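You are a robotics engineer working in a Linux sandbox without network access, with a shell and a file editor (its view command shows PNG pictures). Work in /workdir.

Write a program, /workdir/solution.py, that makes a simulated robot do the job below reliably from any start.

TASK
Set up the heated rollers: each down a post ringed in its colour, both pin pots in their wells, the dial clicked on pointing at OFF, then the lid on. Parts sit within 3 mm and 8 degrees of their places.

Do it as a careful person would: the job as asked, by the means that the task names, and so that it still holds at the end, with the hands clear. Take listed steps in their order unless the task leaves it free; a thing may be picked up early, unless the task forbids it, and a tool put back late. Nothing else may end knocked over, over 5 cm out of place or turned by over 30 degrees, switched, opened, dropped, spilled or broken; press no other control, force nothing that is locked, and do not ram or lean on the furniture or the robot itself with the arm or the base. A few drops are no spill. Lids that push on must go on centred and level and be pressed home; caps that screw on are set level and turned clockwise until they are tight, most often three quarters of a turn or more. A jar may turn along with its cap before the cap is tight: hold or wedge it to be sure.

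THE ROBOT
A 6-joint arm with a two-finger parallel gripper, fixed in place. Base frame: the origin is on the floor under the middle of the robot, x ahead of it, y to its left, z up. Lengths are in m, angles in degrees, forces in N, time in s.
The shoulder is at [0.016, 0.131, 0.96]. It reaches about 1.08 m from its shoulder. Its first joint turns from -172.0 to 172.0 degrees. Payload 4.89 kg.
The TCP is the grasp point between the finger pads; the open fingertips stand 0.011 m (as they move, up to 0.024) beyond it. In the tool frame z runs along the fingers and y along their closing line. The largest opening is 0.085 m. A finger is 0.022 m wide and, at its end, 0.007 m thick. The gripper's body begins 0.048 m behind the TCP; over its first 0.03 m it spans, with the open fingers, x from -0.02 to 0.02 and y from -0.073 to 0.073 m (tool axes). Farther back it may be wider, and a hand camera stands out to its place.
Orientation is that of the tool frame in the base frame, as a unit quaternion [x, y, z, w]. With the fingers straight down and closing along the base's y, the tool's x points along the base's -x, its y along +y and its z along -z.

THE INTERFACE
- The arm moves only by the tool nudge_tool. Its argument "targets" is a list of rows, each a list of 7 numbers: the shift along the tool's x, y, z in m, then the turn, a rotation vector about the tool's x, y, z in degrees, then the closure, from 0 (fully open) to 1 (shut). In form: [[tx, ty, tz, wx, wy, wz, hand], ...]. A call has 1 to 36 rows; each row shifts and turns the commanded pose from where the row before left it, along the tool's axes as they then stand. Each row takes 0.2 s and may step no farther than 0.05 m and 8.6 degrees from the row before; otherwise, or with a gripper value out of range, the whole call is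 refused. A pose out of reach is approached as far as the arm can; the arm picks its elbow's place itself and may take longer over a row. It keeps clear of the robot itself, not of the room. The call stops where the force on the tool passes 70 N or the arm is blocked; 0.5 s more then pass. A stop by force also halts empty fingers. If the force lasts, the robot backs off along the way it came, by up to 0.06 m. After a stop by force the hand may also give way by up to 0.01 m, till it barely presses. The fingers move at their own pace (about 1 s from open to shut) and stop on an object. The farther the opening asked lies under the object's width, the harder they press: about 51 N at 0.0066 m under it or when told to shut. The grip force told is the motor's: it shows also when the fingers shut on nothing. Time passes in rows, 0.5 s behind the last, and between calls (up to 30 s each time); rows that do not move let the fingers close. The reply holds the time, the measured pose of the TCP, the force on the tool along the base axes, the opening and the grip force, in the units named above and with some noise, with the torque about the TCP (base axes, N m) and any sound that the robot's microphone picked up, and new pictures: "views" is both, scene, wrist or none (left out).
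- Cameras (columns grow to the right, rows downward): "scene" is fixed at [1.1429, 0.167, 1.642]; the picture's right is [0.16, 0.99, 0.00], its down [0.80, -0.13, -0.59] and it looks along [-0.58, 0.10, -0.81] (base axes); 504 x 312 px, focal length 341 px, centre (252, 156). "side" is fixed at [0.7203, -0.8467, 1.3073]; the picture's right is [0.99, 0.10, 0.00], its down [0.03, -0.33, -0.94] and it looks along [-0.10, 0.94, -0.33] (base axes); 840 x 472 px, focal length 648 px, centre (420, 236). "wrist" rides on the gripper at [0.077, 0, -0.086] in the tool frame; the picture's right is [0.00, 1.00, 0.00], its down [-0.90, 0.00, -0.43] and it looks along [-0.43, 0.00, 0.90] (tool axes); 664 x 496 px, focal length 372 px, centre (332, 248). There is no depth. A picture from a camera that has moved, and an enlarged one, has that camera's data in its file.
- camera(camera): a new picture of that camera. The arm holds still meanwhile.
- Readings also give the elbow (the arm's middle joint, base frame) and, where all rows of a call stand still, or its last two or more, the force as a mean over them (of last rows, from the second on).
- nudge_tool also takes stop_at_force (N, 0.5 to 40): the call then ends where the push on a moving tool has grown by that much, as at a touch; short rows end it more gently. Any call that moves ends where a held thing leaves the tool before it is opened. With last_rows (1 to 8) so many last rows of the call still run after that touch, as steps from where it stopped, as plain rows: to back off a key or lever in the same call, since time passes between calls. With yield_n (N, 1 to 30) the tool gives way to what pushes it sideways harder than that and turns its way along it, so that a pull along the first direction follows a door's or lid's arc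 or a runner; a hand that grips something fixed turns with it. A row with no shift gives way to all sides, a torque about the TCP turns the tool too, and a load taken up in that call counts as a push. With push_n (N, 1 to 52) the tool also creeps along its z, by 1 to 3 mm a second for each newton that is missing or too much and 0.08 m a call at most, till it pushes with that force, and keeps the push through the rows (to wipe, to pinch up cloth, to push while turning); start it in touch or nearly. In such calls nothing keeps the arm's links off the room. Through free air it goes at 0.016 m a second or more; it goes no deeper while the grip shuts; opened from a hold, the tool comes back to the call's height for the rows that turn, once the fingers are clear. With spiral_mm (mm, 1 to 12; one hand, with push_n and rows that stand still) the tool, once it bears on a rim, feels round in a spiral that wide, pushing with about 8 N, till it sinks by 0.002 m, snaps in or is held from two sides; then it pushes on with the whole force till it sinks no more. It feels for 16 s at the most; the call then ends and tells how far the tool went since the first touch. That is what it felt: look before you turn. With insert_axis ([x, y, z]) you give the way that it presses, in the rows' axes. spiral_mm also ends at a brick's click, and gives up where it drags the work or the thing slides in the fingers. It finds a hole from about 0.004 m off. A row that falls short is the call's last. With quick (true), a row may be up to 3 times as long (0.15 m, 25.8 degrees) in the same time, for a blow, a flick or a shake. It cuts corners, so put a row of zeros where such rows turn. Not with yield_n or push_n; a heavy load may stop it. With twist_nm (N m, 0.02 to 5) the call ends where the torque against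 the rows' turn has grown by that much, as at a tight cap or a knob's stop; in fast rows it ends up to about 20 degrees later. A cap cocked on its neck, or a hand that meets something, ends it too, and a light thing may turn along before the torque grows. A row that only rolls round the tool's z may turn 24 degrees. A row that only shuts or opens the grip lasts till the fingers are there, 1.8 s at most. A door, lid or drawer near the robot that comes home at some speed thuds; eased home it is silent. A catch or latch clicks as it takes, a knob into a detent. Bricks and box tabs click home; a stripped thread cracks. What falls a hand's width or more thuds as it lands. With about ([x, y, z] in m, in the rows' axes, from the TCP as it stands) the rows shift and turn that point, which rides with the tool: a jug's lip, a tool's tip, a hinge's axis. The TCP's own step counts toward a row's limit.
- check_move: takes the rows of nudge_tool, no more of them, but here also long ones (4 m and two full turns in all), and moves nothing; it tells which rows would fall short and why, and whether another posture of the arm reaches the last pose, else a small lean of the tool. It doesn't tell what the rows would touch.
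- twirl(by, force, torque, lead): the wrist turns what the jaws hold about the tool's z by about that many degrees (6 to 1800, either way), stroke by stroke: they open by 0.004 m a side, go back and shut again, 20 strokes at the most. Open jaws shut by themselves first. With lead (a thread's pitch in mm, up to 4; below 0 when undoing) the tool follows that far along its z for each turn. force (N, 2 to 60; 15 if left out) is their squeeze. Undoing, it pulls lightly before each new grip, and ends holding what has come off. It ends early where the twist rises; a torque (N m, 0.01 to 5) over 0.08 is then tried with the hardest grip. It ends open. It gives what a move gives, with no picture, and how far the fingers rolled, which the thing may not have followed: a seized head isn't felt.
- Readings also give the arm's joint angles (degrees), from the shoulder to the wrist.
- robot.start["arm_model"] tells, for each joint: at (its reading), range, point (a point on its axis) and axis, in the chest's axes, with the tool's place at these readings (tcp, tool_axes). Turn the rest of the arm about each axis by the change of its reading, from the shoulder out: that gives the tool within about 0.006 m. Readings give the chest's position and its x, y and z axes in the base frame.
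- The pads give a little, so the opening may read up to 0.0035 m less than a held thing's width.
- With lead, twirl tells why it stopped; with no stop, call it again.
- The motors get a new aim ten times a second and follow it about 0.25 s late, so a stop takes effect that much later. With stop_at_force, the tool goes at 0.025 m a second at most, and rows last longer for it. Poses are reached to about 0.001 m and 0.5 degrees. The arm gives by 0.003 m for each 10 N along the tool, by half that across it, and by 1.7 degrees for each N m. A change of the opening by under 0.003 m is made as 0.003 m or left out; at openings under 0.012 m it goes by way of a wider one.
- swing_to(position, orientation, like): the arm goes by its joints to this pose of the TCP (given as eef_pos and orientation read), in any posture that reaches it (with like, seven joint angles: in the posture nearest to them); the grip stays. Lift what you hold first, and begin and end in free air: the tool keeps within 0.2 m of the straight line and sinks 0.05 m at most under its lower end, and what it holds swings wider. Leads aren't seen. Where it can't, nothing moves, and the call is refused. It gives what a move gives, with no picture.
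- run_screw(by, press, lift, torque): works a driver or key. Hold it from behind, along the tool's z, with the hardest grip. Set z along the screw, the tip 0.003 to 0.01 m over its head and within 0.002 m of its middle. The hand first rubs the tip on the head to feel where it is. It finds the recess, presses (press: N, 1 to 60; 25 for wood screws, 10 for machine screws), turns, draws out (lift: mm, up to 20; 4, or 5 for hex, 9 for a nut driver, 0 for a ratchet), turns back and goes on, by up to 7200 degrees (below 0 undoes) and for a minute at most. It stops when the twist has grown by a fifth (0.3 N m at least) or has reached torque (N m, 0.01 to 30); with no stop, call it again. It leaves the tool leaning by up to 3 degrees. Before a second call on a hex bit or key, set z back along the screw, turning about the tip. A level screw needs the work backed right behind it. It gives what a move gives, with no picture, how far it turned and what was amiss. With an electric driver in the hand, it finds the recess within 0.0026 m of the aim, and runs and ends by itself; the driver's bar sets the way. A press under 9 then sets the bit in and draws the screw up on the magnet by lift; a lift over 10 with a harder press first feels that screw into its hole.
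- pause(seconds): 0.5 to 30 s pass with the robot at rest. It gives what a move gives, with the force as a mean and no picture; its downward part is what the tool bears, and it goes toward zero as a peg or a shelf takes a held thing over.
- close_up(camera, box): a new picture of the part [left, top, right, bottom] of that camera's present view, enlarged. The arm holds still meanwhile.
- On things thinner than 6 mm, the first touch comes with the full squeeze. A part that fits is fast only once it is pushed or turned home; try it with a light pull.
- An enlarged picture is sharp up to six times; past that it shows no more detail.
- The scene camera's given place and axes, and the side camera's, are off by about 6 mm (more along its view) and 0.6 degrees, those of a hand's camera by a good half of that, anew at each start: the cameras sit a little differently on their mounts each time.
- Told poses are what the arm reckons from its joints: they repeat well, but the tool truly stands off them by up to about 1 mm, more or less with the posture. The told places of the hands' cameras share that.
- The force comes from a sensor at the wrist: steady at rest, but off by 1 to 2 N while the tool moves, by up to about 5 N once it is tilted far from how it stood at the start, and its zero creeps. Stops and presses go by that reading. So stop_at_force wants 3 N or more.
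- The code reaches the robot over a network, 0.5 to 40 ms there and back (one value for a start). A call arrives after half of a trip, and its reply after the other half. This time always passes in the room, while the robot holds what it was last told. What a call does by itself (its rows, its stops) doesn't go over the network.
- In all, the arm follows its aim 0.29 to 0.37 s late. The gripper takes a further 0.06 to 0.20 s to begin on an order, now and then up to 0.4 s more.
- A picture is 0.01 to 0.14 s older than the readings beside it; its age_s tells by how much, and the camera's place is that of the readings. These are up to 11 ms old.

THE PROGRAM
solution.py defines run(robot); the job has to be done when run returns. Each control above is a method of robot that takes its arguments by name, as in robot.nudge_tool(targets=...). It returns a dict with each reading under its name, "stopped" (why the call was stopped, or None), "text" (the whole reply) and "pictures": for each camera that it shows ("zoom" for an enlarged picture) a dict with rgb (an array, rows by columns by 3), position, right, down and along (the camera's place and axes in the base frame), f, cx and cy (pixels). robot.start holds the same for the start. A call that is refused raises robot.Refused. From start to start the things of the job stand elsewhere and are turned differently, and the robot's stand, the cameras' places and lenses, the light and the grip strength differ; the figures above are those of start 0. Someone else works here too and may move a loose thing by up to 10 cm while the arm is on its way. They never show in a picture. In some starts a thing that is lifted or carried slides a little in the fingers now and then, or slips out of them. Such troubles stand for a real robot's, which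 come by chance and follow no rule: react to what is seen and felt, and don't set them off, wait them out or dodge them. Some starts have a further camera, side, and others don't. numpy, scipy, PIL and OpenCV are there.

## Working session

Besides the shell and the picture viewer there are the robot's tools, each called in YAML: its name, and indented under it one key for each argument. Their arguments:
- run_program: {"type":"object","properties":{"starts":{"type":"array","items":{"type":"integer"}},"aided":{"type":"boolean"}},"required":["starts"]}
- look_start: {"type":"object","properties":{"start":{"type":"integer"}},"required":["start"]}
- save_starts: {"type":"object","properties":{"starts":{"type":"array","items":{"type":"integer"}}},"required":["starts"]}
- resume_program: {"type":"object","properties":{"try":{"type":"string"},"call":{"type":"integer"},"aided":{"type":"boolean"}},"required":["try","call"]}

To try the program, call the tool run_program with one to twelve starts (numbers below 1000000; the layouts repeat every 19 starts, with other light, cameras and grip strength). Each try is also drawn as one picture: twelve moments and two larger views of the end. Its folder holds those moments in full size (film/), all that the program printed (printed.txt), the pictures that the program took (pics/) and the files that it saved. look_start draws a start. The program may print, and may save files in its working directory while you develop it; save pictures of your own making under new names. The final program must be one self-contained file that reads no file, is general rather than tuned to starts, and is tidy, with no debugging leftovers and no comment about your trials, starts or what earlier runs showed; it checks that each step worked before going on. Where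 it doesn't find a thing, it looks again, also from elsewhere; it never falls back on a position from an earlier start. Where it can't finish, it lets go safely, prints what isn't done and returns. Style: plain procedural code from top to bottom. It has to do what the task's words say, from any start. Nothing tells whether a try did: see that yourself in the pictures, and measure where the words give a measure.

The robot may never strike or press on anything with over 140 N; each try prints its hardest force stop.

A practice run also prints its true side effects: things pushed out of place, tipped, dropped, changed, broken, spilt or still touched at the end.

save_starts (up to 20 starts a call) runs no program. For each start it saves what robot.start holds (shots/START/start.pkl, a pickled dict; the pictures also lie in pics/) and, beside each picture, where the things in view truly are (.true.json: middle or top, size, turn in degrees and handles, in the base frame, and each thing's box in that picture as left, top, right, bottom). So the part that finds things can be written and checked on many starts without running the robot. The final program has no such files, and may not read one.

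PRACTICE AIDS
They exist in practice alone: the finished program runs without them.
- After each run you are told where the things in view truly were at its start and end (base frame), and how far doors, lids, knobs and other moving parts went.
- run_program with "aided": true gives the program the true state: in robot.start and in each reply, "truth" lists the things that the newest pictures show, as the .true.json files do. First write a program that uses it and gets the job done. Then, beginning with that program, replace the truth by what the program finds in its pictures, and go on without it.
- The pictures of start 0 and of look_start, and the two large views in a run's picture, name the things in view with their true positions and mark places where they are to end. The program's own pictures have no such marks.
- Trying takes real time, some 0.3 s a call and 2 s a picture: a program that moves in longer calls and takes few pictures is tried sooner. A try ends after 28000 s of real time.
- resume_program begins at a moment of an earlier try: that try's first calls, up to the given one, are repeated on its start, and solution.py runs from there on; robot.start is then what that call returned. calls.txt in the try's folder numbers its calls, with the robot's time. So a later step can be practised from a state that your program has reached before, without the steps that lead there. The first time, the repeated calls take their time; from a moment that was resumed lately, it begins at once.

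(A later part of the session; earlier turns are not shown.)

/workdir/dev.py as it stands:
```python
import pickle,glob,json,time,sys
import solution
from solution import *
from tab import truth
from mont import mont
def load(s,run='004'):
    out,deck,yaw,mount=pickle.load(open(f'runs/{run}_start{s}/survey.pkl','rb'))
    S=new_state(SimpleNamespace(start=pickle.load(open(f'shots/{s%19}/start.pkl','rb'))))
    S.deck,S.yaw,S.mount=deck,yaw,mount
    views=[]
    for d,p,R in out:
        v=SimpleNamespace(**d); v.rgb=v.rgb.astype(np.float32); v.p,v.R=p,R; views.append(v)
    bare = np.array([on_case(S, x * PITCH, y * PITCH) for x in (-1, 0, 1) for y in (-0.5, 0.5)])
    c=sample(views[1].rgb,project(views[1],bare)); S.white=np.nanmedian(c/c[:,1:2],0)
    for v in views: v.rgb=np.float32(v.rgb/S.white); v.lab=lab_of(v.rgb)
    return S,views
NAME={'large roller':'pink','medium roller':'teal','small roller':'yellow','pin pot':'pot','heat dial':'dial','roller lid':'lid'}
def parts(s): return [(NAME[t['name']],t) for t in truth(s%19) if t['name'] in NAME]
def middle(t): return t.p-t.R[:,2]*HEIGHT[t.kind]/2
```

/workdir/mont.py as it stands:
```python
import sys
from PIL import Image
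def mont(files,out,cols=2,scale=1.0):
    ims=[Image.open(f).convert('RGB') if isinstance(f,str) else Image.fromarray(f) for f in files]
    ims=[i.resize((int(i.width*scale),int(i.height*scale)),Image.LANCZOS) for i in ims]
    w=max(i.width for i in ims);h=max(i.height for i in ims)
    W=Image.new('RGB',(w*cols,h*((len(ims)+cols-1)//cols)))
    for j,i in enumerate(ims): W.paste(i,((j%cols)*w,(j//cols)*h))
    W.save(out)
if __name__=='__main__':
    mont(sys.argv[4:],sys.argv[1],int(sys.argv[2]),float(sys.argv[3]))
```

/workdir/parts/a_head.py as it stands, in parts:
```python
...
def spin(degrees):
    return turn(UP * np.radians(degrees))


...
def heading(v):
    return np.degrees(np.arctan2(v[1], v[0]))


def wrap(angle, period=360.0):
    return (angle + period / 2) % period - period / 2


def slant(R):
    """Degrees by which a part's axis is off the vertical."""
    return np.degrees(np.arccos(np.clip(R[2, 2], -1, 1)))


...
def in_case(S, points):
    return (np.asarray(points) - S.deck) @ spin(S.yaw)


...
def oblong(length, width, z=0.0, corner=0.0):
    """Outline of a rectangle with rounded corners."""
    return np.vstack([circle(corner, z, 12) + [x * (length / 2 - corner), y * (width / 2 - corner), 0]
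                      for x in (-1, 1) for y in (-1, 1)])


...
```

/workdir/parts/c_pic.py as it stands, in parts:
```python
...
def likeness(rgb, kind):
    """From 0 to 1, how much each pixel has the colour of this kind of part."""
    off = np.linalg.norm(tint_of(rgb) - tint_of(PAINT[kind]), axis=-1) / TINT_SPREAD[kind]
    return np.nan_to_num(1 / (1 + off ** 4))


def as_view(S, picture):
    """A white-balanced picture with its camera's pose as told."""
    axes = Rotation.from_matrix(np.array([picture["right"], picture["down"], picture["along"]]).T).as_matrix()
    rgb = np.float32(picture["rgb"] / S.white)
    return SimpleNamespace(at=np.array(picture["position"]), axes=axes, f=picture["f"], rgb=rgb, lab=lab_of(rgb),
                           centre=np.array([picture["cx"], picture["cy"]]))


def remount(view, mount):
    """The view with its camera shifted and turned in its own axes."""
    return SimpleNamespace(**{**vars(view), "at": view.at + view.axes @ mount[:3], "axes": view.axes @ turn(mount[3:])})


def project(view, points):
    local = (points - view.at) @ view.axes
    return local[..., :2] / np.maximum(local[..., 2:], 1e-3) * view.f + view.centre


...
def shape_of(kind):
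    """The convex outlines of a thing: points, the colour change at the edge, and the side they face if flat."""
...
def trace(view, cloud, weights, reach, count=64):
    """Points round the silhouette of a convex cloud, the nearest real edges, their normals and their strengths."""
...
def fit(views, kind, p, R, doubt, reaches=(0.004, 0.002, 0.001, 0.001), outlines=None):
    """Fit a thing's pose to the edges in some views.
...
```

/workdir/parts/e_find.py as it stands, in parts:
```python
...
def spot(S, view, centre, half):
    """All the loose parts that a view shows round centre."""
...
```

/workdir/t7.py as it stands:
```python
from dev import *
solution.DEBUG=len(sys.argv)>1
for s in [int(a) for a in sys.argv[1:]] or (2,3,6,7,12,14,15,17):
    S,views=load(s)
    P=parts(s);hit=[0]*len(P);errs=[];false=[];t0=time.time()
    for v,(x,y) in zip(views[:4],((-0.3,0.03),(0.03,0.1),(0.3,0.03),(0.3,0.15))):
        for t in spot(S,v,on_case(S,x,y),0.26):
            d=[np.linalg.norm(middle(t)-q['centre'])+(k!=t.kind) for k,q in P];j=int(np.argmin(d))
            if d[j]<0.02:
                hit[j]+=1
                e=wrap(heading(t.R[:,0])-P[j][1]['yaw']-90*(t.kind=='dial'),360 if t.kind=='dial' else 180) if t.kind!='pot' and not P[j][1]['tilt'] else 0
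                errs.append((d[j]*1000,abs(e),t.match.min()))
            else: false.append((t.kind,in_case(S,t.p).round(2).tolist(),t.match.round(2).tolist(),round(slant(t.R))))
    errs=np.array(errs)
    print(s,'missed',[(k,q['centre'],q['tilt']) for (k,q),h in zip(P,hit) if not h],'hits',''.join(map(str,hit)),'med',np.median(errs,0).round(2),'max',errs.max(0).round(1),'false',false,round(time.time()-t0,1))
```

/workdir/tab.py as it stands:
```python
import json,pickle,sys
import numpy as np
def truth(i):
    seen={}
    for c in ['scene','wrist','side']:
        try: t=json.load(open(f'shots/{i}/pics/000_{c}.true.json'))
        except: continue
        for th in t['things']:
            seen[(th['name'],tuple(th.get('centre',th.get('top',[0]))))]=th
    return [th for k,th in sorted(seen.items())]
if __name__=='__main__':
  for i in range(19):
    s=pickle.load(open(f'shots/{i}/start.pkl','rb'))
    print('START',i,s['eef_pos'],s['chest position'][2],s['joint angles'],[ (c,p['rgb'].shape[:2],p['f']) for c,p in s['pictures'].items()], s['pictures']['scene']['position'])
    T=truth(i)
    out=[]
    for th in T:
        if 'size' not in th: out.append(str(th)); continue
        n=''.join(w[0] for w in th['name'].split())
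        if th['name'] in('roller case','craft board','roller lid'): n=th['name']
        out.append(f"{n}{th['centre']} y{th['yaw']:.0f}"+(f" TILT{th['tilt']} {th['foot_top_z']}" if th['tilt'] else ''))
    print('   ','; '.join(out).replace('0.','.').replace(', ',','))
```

```bash
cd /workdir; python3 t7.py 3 17 | grep -E "lid|pot|lying"; python3 - <<'E'
from dev import *
ims=[]
for s in (3,17):
    S,views=load(s)
    v=views[0]; ims+=[np.uint8(np.clip(v.rgb,0,255)),np.uint8(np.dstack([likeness(v.rgb,k) for k in ('lid','pot','pink')])*255)]
S,views=load(3)
ims+=[np.uint8(np.clip(v.rgb,0,255)) for v in views[2:4]]
mont(ims,'v/a.png',3,0.7)
E
```

```text
   cand pot [0.346 0.529 0.813] 0.9 [0.94] [0.3462 0.5304 0.8169]
   cand pot [0.438 0.494 0.813] 0.6 [0.17] [0.4371 0.4952 0.8134]
   cand pot [0.482 0.465 0.813] 0.59 [0.25] [0.482  0.4645 0.8121]
   cand pot [0.481 0.871 0.813] 0.59 [0.05] [0.4801 0.8721 0.8143]
   cand pot [0.46  0.492 0.813] 0.52 [0.16] [0.4585 0.4916 0.8127]
   cand pot [0.446 0.911 0.813] 0.5 [0.17] [0.4458 0.91   0.8114]
   cand pot [0.241 0.54  0.813] 0.47 [0.27] [0.243  0.5392 0.8121]
   cand pot [0.587 0.85  0.813] 0.46 [0.16] [0.5863 0.8512 0.8136]
   cand pot [0.458 0.47  0.813] 0.45 [0.14] [0.4584 0.4702 0.8113]
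   cand pot [0.241 0.506 0.813] 0.45 [0.12] [0.242  0.5051 0.8137]
   lid [0.48  0.598 0.858] [0.38] [0.4799 0.5982 0.8673]
   cand pot [0.886 0.653 0.813] 0.52 [0.17] [0.8862 0.6533 0.813 ]
   cand pot [0.436 0.429 0.813] 0.5 [0.11] [0.4352 0.4289 0.8145]
   cand pot [0.414 0.422 0.813] 0.45 [0.25] [0.414  0.4216 0.8159]
   cand pot [0.902 0.637 0.813] 0.45 [0.09] [0.9018 0.6373 0.8125]
   cand pot [0.495 0.347 0.813] 0.43 [0.19] [0.494  0.3479 0.8137]
   cand pot [0.839 0.63  0.813] 0.43 [0.19] [0.8394 0.6296 0.8114]
   cand pot [0.478 0.329 0.813] 0.42 [0.19] [0.4777 0.3295 0.8118]
   cand pot [0.857 0.61  0.813] 0.41 [0.08] [0.8572 0.6104 0.8137]
   cand pot [0.875 0.673 0.813] 0.41 [0.13] [0.8769 0.6714 0.8135]
   cand pot [0.424 0.397 0.813] 0.4 [0.16] [0.4253 0.3978 0.8124]
   cand pot [0.599 0.181 0.813] 0.48 [0.14] [0.5968 0.1822 0.8121]
   cand pot [0.725 0.191 0.813] 0.47 [0.36] [0.7247 0.1907 0.8101]
   cand pot [0.552 0.396 0.813] 0.46 [0.14] [0.5508 0.3965 0.8129]
   cand pot [0.569 0.261 0.813] 0.46 [0.17] [0.5679 0.2608 0.8152]
   cand pot [0.571 0.154 0.813] 0.44 [0.14] [0.5703 0.1545 0.8133]
   cand pot [0.936 0.5   0.813] 0.44 [0.17] [0.9372 0.5    0.8131]
   cand pot [0.557 0.176 0.813] 0.43 [0.09] [0.5561 0.1764 0.8128]
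   cand pot [0.529 0.262 0.813] 0.42 [0.17] [0.5278 0.261  0.8157]
   cand pot [0.536 0.238 0.813] 0.42 [0.08] [0.536  0.2387 0.8126]
   cand pot [0.589 0.369 0.813] 0.41 [0.19] [0.5888 0.3694 0.813 ]
   lying teal [0.843 0.381 0.779] [0.94] [0.844  0.3825 0.7714] 85.0
   cand pot [0.646 0.229 0.813] 0.56 [0.23] [0.6468 0.2283 0.8128]
   cand pot [0.938 0.567 0.813] 0.53 [0.25] [0.9379 0.5678 0.8123]
   cand pot [1.101 0.526 0.813] 0.49 [0.19] [1.1013 0.5268 0.8163]
   cand pot [0.931 0.541 0.813] 0.45 [0.14] [0.931  0.5398 0.8109]
   cand pot [0.73  0.198 0.813] 0.45 [0.28] [0.7308 0.1972 0.8121]
   cand pot [0.626 0.211 0.813] 0.43 [0.16] [0.6249 0.2118 0.8155]
   cand pot [0.774 0.104 0.813] 0.4 [0.39] [0.7738 0.1016 0.8182]
   cand pot [0.614 0.235 0.813] 0.34 [0.11] [0.6129 0.2361 0.8125]
   cand pot [1.033 0.373 0.813] 0.34 [0.11] [1.0332 0.3733 0.8128]
   cand pot [1.049 0.342 0.813] 0.33 [0.23] [1.0524 0.3421 0.8142]
   lid [0.657 0.319 0.858] [0.12] [0.659  0.3191 0.8651]
   lying teal [0.84  0.379 0.779] [0.89] [0.8415 0.3802 0.781 ] 89.0
3 missed [('pot', [0.771, 0.091, 0.79], 0), ('lid', [0.243, 0.78, 0.817], 0)] hits 22222122210012 med [2.71 0.45 0.94] max [7.7 2.4 1. ] false [] 2.4
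   cand pot [0.309 0.351 0.813] 0.88 [0.94] [0.3091 0.3502 0.8132]
   cand pot [0.443 0.697 0.813] 0.57 [0.09] [0.4416 0.6978 0.8129]
   cand pot [0.312 0.731 0.813] 0.56 [0.09] [0.3115 0.7311 0.8133]
   cand pot [0.406 0.733 0.813] 0.56 [0.14] [0.4065 0.7325 0.8134]
   cand pot [0.318 0.776 0.813] 0.51 [0.23] [0.3171 0.7752 0.8123]
   cand pot [0.585 0.51  0.813] 0.5 [0.27] [0.5833 0.5096 0.8128]
   cand pot [0.315 0.754 0.813] 0.47 [0.12] [0.3138 0.7541 0.8129]
   cand pot [0.212 0.427 0.813] 0.46 [0.35] [0.212  0.4254 0.8151]
   cand pot [0.309 0.709 0.813] 0.46 [0.16] [0.3099 0.7088 0.8111]
   cand pot [0.489 0.745 0.813] 0.45 [0.27] [0.4878 0.7458 0.8129]
   lid [0.232 0.576 0.858] [0.39] [0.2322 0.5751 0.8629]
   lying teal [0.466 0.535 0.779] [0.67] [0.4646 0.5361 0.7848] 92.0
   cand pot [0.868 0.327 0.813] 0.59 [0.2] [0.8685 0.3264 0.8137]
   cand pot [0.6   0.591 0.813] 0.57 [0.2] [0.5997 0.5911 0.8122]
   cand pot [0.804 0.451 0.813] 0.55 [0.16] [0.8044 0.4503 0.8137]
   cand pot [0.842 0.49  0.813] 0.55 [0.27] [0.843  0.4888 0.8146]
   cand pot [0.821 0.434 0.813] 0.52 [0.2] [0.8206 0.434  0.813 ]
   cand pot [0.835 0.321 0.813] 0.52 [0.16] [0.8349 0.3211 0.8123]
   cand pot [0.594 0.556 0.813] 0.5 [0.19] [0.5938 0.5567 0.8133]
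   cand pot [0.851 0.469 0.813] 0.49 [0.19] [0.8519 0.468  0.8116]
   cand pot [0.868 0.455 0.813] 0.46 [0.22] [0.8685 0.456  0.8128]
   cand pot [0.83  0.51  0.813] 0.44 [0.25] [0.8303 0.5085 0.8121]
   lying teal [0.459 0.54  0.779] [0.62] [0.4611 0.5386 0.7828] 91.0
   cand pot [ 0.733 -0.06   0.813] 0.91 [0.92] [ 0.7338 -0.061   0.8123]
   cand pot [1.009 0.086 0.813] 0.58 [0.22] [1.0089 0.0858 0.8118]
   cand pot [0.737 0.308 0.813] 0.56 [0.22] [0.7376 0.3089 0.8144]
   cand pot [0.743 0.351 0.813] 0.51 [0.2] [0.7424 0.3519 0.8128]
   cand pot [0.974 0.08  0.813] 0.49 [0.17] [0.974  0.0802 0.8139]
   cand pot [0.507 0.134 0.813] 0.48 [0.12] [0.5067 0.1342 0.8118]
   cand pot [0.588 0.053 0.813] 0.47 [0.19] [0.5877 0.0518 0.814 ]
   cand pot [0.946 0.072 0.813] 0.46 [0.2] [0.9468 0.0719 0.8142]
   cand pot [0.744 0.329 0.813] 0.42 [0.14] [0.7438 0.3294 0.8133]
   cand pot [0.929 0.086 0.813] 0.35 [0.12] [0.9303 0.0861 0.8161]
   cand pot [0.84  0.426 0.813] 0.56 [0.28] [0.8379 0.4267 0.8135]
   cand pot [1.062 0.349 0.813] 0.56 [0.3] [1.0613 0.3487 0.8146]
   cand pot [0.891 0.376 0.813] 0.55 [0.25] [0.8921 0.3772 0.8157]
   cand pot [1.005 0.397 0.813] 0.49 [0.19] [1.0042 0.3972 0.8135]
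   cand pot [0.617 0.301 0.813] 0.49 [0.23] [0.6167 0.3003 0.8128]
   cand pot [0.648 0.273 0.813] 0.46 [0.16] [0.6478 0.2733 0.8129]
   cand pot [1.089 0.363 0.813] 0.45 [0.22] [1.0885 0.3631 0.8156]
   cand pot [0.667 0.016 0.813] 0.45 [0.22] [0.6673 0.0151 0.8119]
   cand pot [0.939 0.336 0.813] 0.43 [0.11] [0.9392 0.3354 0.8152]
   cand pot [0.977 0.402 0.813] 0.41 [0.2] [0.977  0.4014 0.8125]
17 missed [('lid', [0.234, 0.576, 0.817], 0)] hits 22222123311011 med [1.68 0.41 0.95] max [6.1 3.8 1. ] false [] 2.5
```

View /workdir/v/a.png

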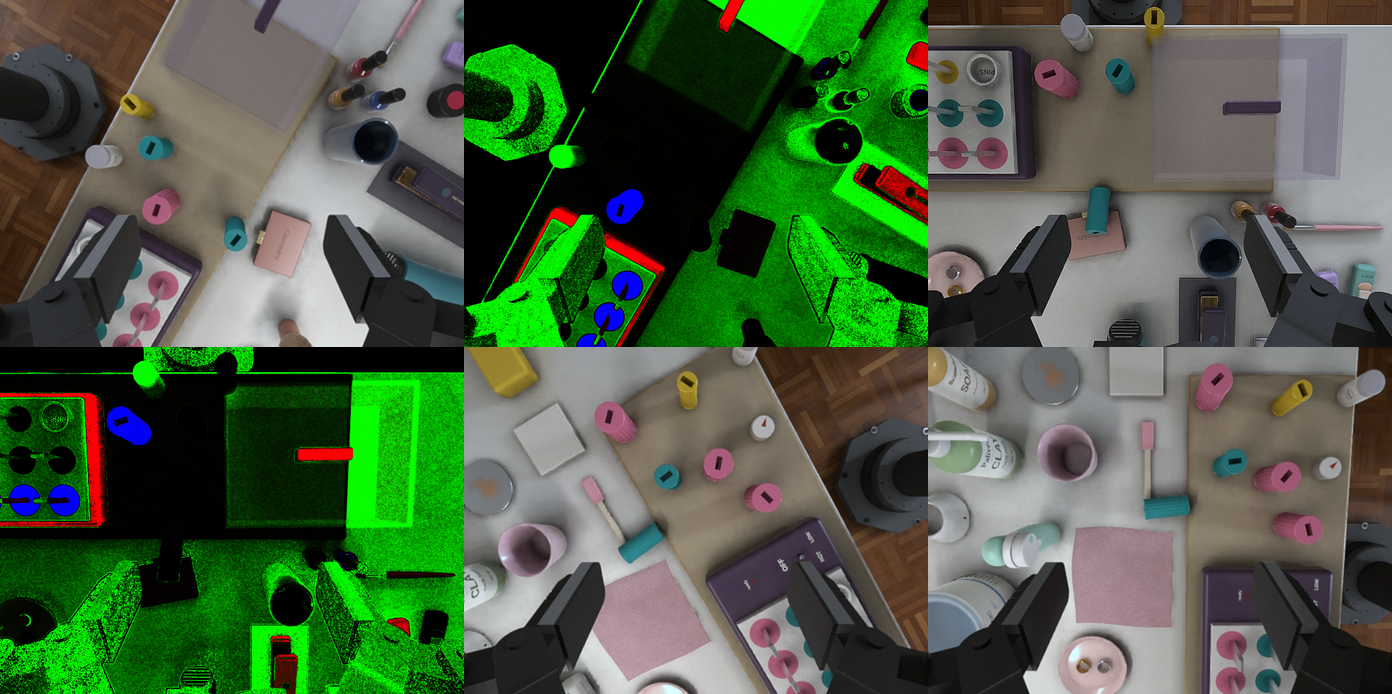

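```bash
cd /workdir; cat > t8.py <<'E'
from dev import *
S,_=load(2); S.white=np.array([1.1,1,.88]); S.mount=np.load('x0.npy')[:6]
L=lambda n,k: remount(as_view(S,list(pickle.load(open(f'runs/002_start0/{n}.pkl','rb'))[k]['pictures'].values())[0]),S.mount)
V=[L('lid',1),L('lid2',1),L('lid',0),L('left',0)]
orig=solution.shape_of
def draw(v,t,scale=1):
    im=np.uint8(np.clip(v.rgb,0,255))
    for cloud,w,side in solution.shape_of(t.kind):
        cv2.polylines(im,[cv2.convexHull(np.int32((project(v,t.p+cloud@t.R.T)-.5)*16))],True,(0,255,0),1,cv2.LINE_AA,4)
    return im
for hz in (.016,.018,.020,.022,.024):
  for (l,w) in ((.060,.014),(.059,.0135)):
    def sh(kind):
        handle = [oblong(l, w, z, 0.0025) for z in (-0.0025, -hz+.0025)] + [oblong(l-.0015, w-.0015, z, 0.0018) for z in (-.0007,-hz+.0007)]+[oblong(l-.005, w-.005, z, 0.000) for z in (0,-hz)]
        return [(np.vstack(handle), np.array([-0.7, 0.5, -0.5]), None),
                (np.vstack([oblong(0.222, 0.166, z) for z in (-hz, -.098)]), np.array([0.0, 1.5, -2.0]), None)]
    solution.shape_of=sh
    t=fit(V[:3],'lid',np.array([.314,.628,.866]),spin(45),[.003,.003,.003,0,0,.05])
    print(hz,l,t.match.round(2),t.p.round(4),heading(t.R[:,0]).round(2))
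    if hz==.022 and l==.06: mont([draw(V[1],t),draw(V[2],t)],'v/a.png',2)
solution.shape_of=orig
for s in (2,3,6,7,12,14,15,17):
    S,views=load(s)
    k,q=[(k,q) for k,q in parts(s) if q['tilt']][0]
    t0=[t for t in spot(S,views[4],np.array(q['centre']),.07) if slant(t.R)>45]
    if not t0: print(s,'none');continue
    t=fit(views[4:7],k,t0[0].p,t0[0].R,[.01,.01,.015,.4,.4,.4],(.012,.008,.005,.003,.002,.001,.001),outlines=1)
    print(s,t0[0].match.round(2),t.match.round(2),((middle(t)-q['centre'])*1000).round(1),slant(t.R).round(1),q['tilt'],in_case(S,middle(t)).round(3),round(wrap(heading(t.R[:,2])-S.yaw,180)))
E
python3 t8.py
```

```text
0.016 0.06 [0.78 0.7 ] [0.3135 0.6285 0.8618] 45.27
0.016 0.059 [0.77 0.64] [0.3135 0.6284 0.862 ] 45.26
0.018 0.06 [0.8  0.71] [0.3136 0.6284 0.8638] 45.26
0.018 0.059 [0.76 0.69] [0.3135 0.6284 0.8639] 45.27
0.02 0.06 [0.82 0.68] [0.3136 0.6284 0.8659] 45.27
0.02 0.059 [0.8  0.67] [0.3136 0.6285 0.866 ] 45.3
0.022 0.06 [0.74 0.72] [0.3136 0.6284 0.8677] 45.29
0.022 0.059 [0.74 0.76] [0.3135 0.6285 0.8677] 45.3
0.024 0.06 [0.7  0.69] [0.3135 0.6282 0.8692] 45.24
0.024 0.059 [0.77 0.69] [0.3135 0.6284 0.8694] 45.28
2 [1.] [0.86] [-0.9 -1.1  0.6] 89.5 90 [ 0.389  0.16  -0.031] 86
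3 [1.] [0.94] [0.6 0.5 0.4] 81.8 83 [ 0.265  0.141 -0.031] -84
6 [1.] [0.94] [-1.3  0.  -0.2] 91.3 90 [ 0.367  0.171 -0.027] -88
7 [1.] [0.96] [0.8 0.1 0.7] 98.3 97 [ 0.362  0.186 -0.027] -89
12 [0.95] [0.95] [-0.5  0.   1.8] 91.0 90 [ 0.219  0.165 -0.032] -89
14 [1.] [0.93] [-0.7 -0.4 -0.5] 89.8 90 [ 0.403  0.163 -0.032] 87
15 [0.78] [0.95] [0.4 0.1 0.1] 68.5 69 [-0.155  0.137 -0.024] 88
17 [0.66] [0.98] [ 0.9 -0.6  0. ] 61.3 61 [-0.211  0.135 -0.021] -90
```

View /workdir/v/a.png

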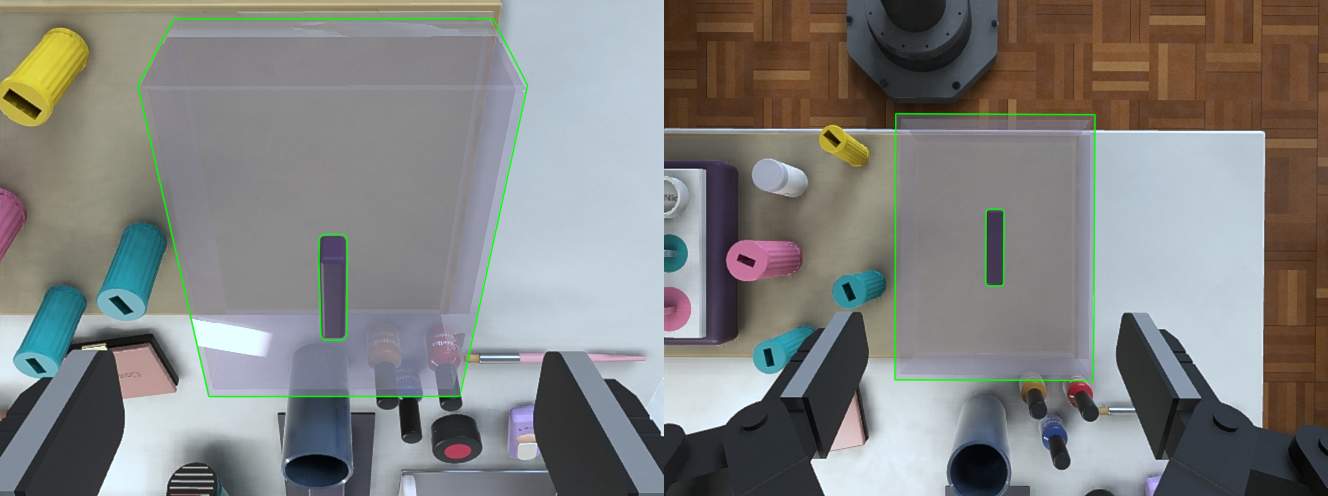

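```bash
cd /workdir; cat > t9.py <<'E'
from dev import *
from scipy.optimize import least_squares
S,_=load(2); S.white=np.array([1.1,1,.88]); x0=np.load('x0.npy'); S.mount=x0[:6]; S.deck=x0[6:9]; S.yaw=np.degrees(x0[9])
V=[remount(as_view(S,v[1]['pictures']['wrist']),S.mount) for v in pickle.load(open('runs/003_start0/views.pkl','rb'))]
def cl(x): return S.deck+(np.vstack([oblong(x[0],x[1],z) for z in (0,-x[2])])+[x[3],x[4],0])@spin(S.yaw).T
for h in (.004,.006,.008,.010,.012):
    x=np.array([.21,.154,h,0,0])
    for it in range(4):
        c=cl(x);A=[];b=[]
        for v in V:
            P,f,n,st=trace(v,c,np.array([.5,-.5,.5]),.002,200)
            r=((project(v,P)-f)*n).sum(1); L=in_case(S,P); ok=(st>5)&(abs(r)<.0015)
            ex=abs(abs(L[:,0]-x[3])-x[0]/2)<1e-5; ey=abs(abs(L[:,1]-x[4])-x[1]/2)<1e-5
            J=np.c_[ex*.5,ey*.5,ex*np.sign(L[:,0]),ey*np.sign(L[:,1])]; ok&=ex^ey
            A.append(J[ok]);b.append(-r[ok])
        A=np.vstack(A);b=np.concatenate(b);d=np.linalg.lstsq(A,b,rcond=None)[0];x[[0,1,3,4]]+=d
    print(h,(x*1000).round(2),len(b),(b.std()*1000).round(3))
E
python3 t9.py
```

```text
0.004 [2.1255e+02 1.5720e+02 4.0000e+00 1.7000e-01 1.7000e-01] 1509 0.374
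0.006 [2.1254e+02 1.5738e+02 6.0000e+00 1.7000e-01 8.0000e-02] 1580 0.437
0.008 [2.1255e+02 1.5724e+02 8.0000e+00 1.7000e-01 1.5000e-01] 1579 0.366
0.01 [2.1254e+02 1.5710e+02 1.0000e+01 1.7000e-01 2.2000e-01] 1583 0.395
0.012 [2.1254e+02 1.5704e+02 1.2000e+01 1.7000e-01 2.5000e-01] 1563 0.471
```

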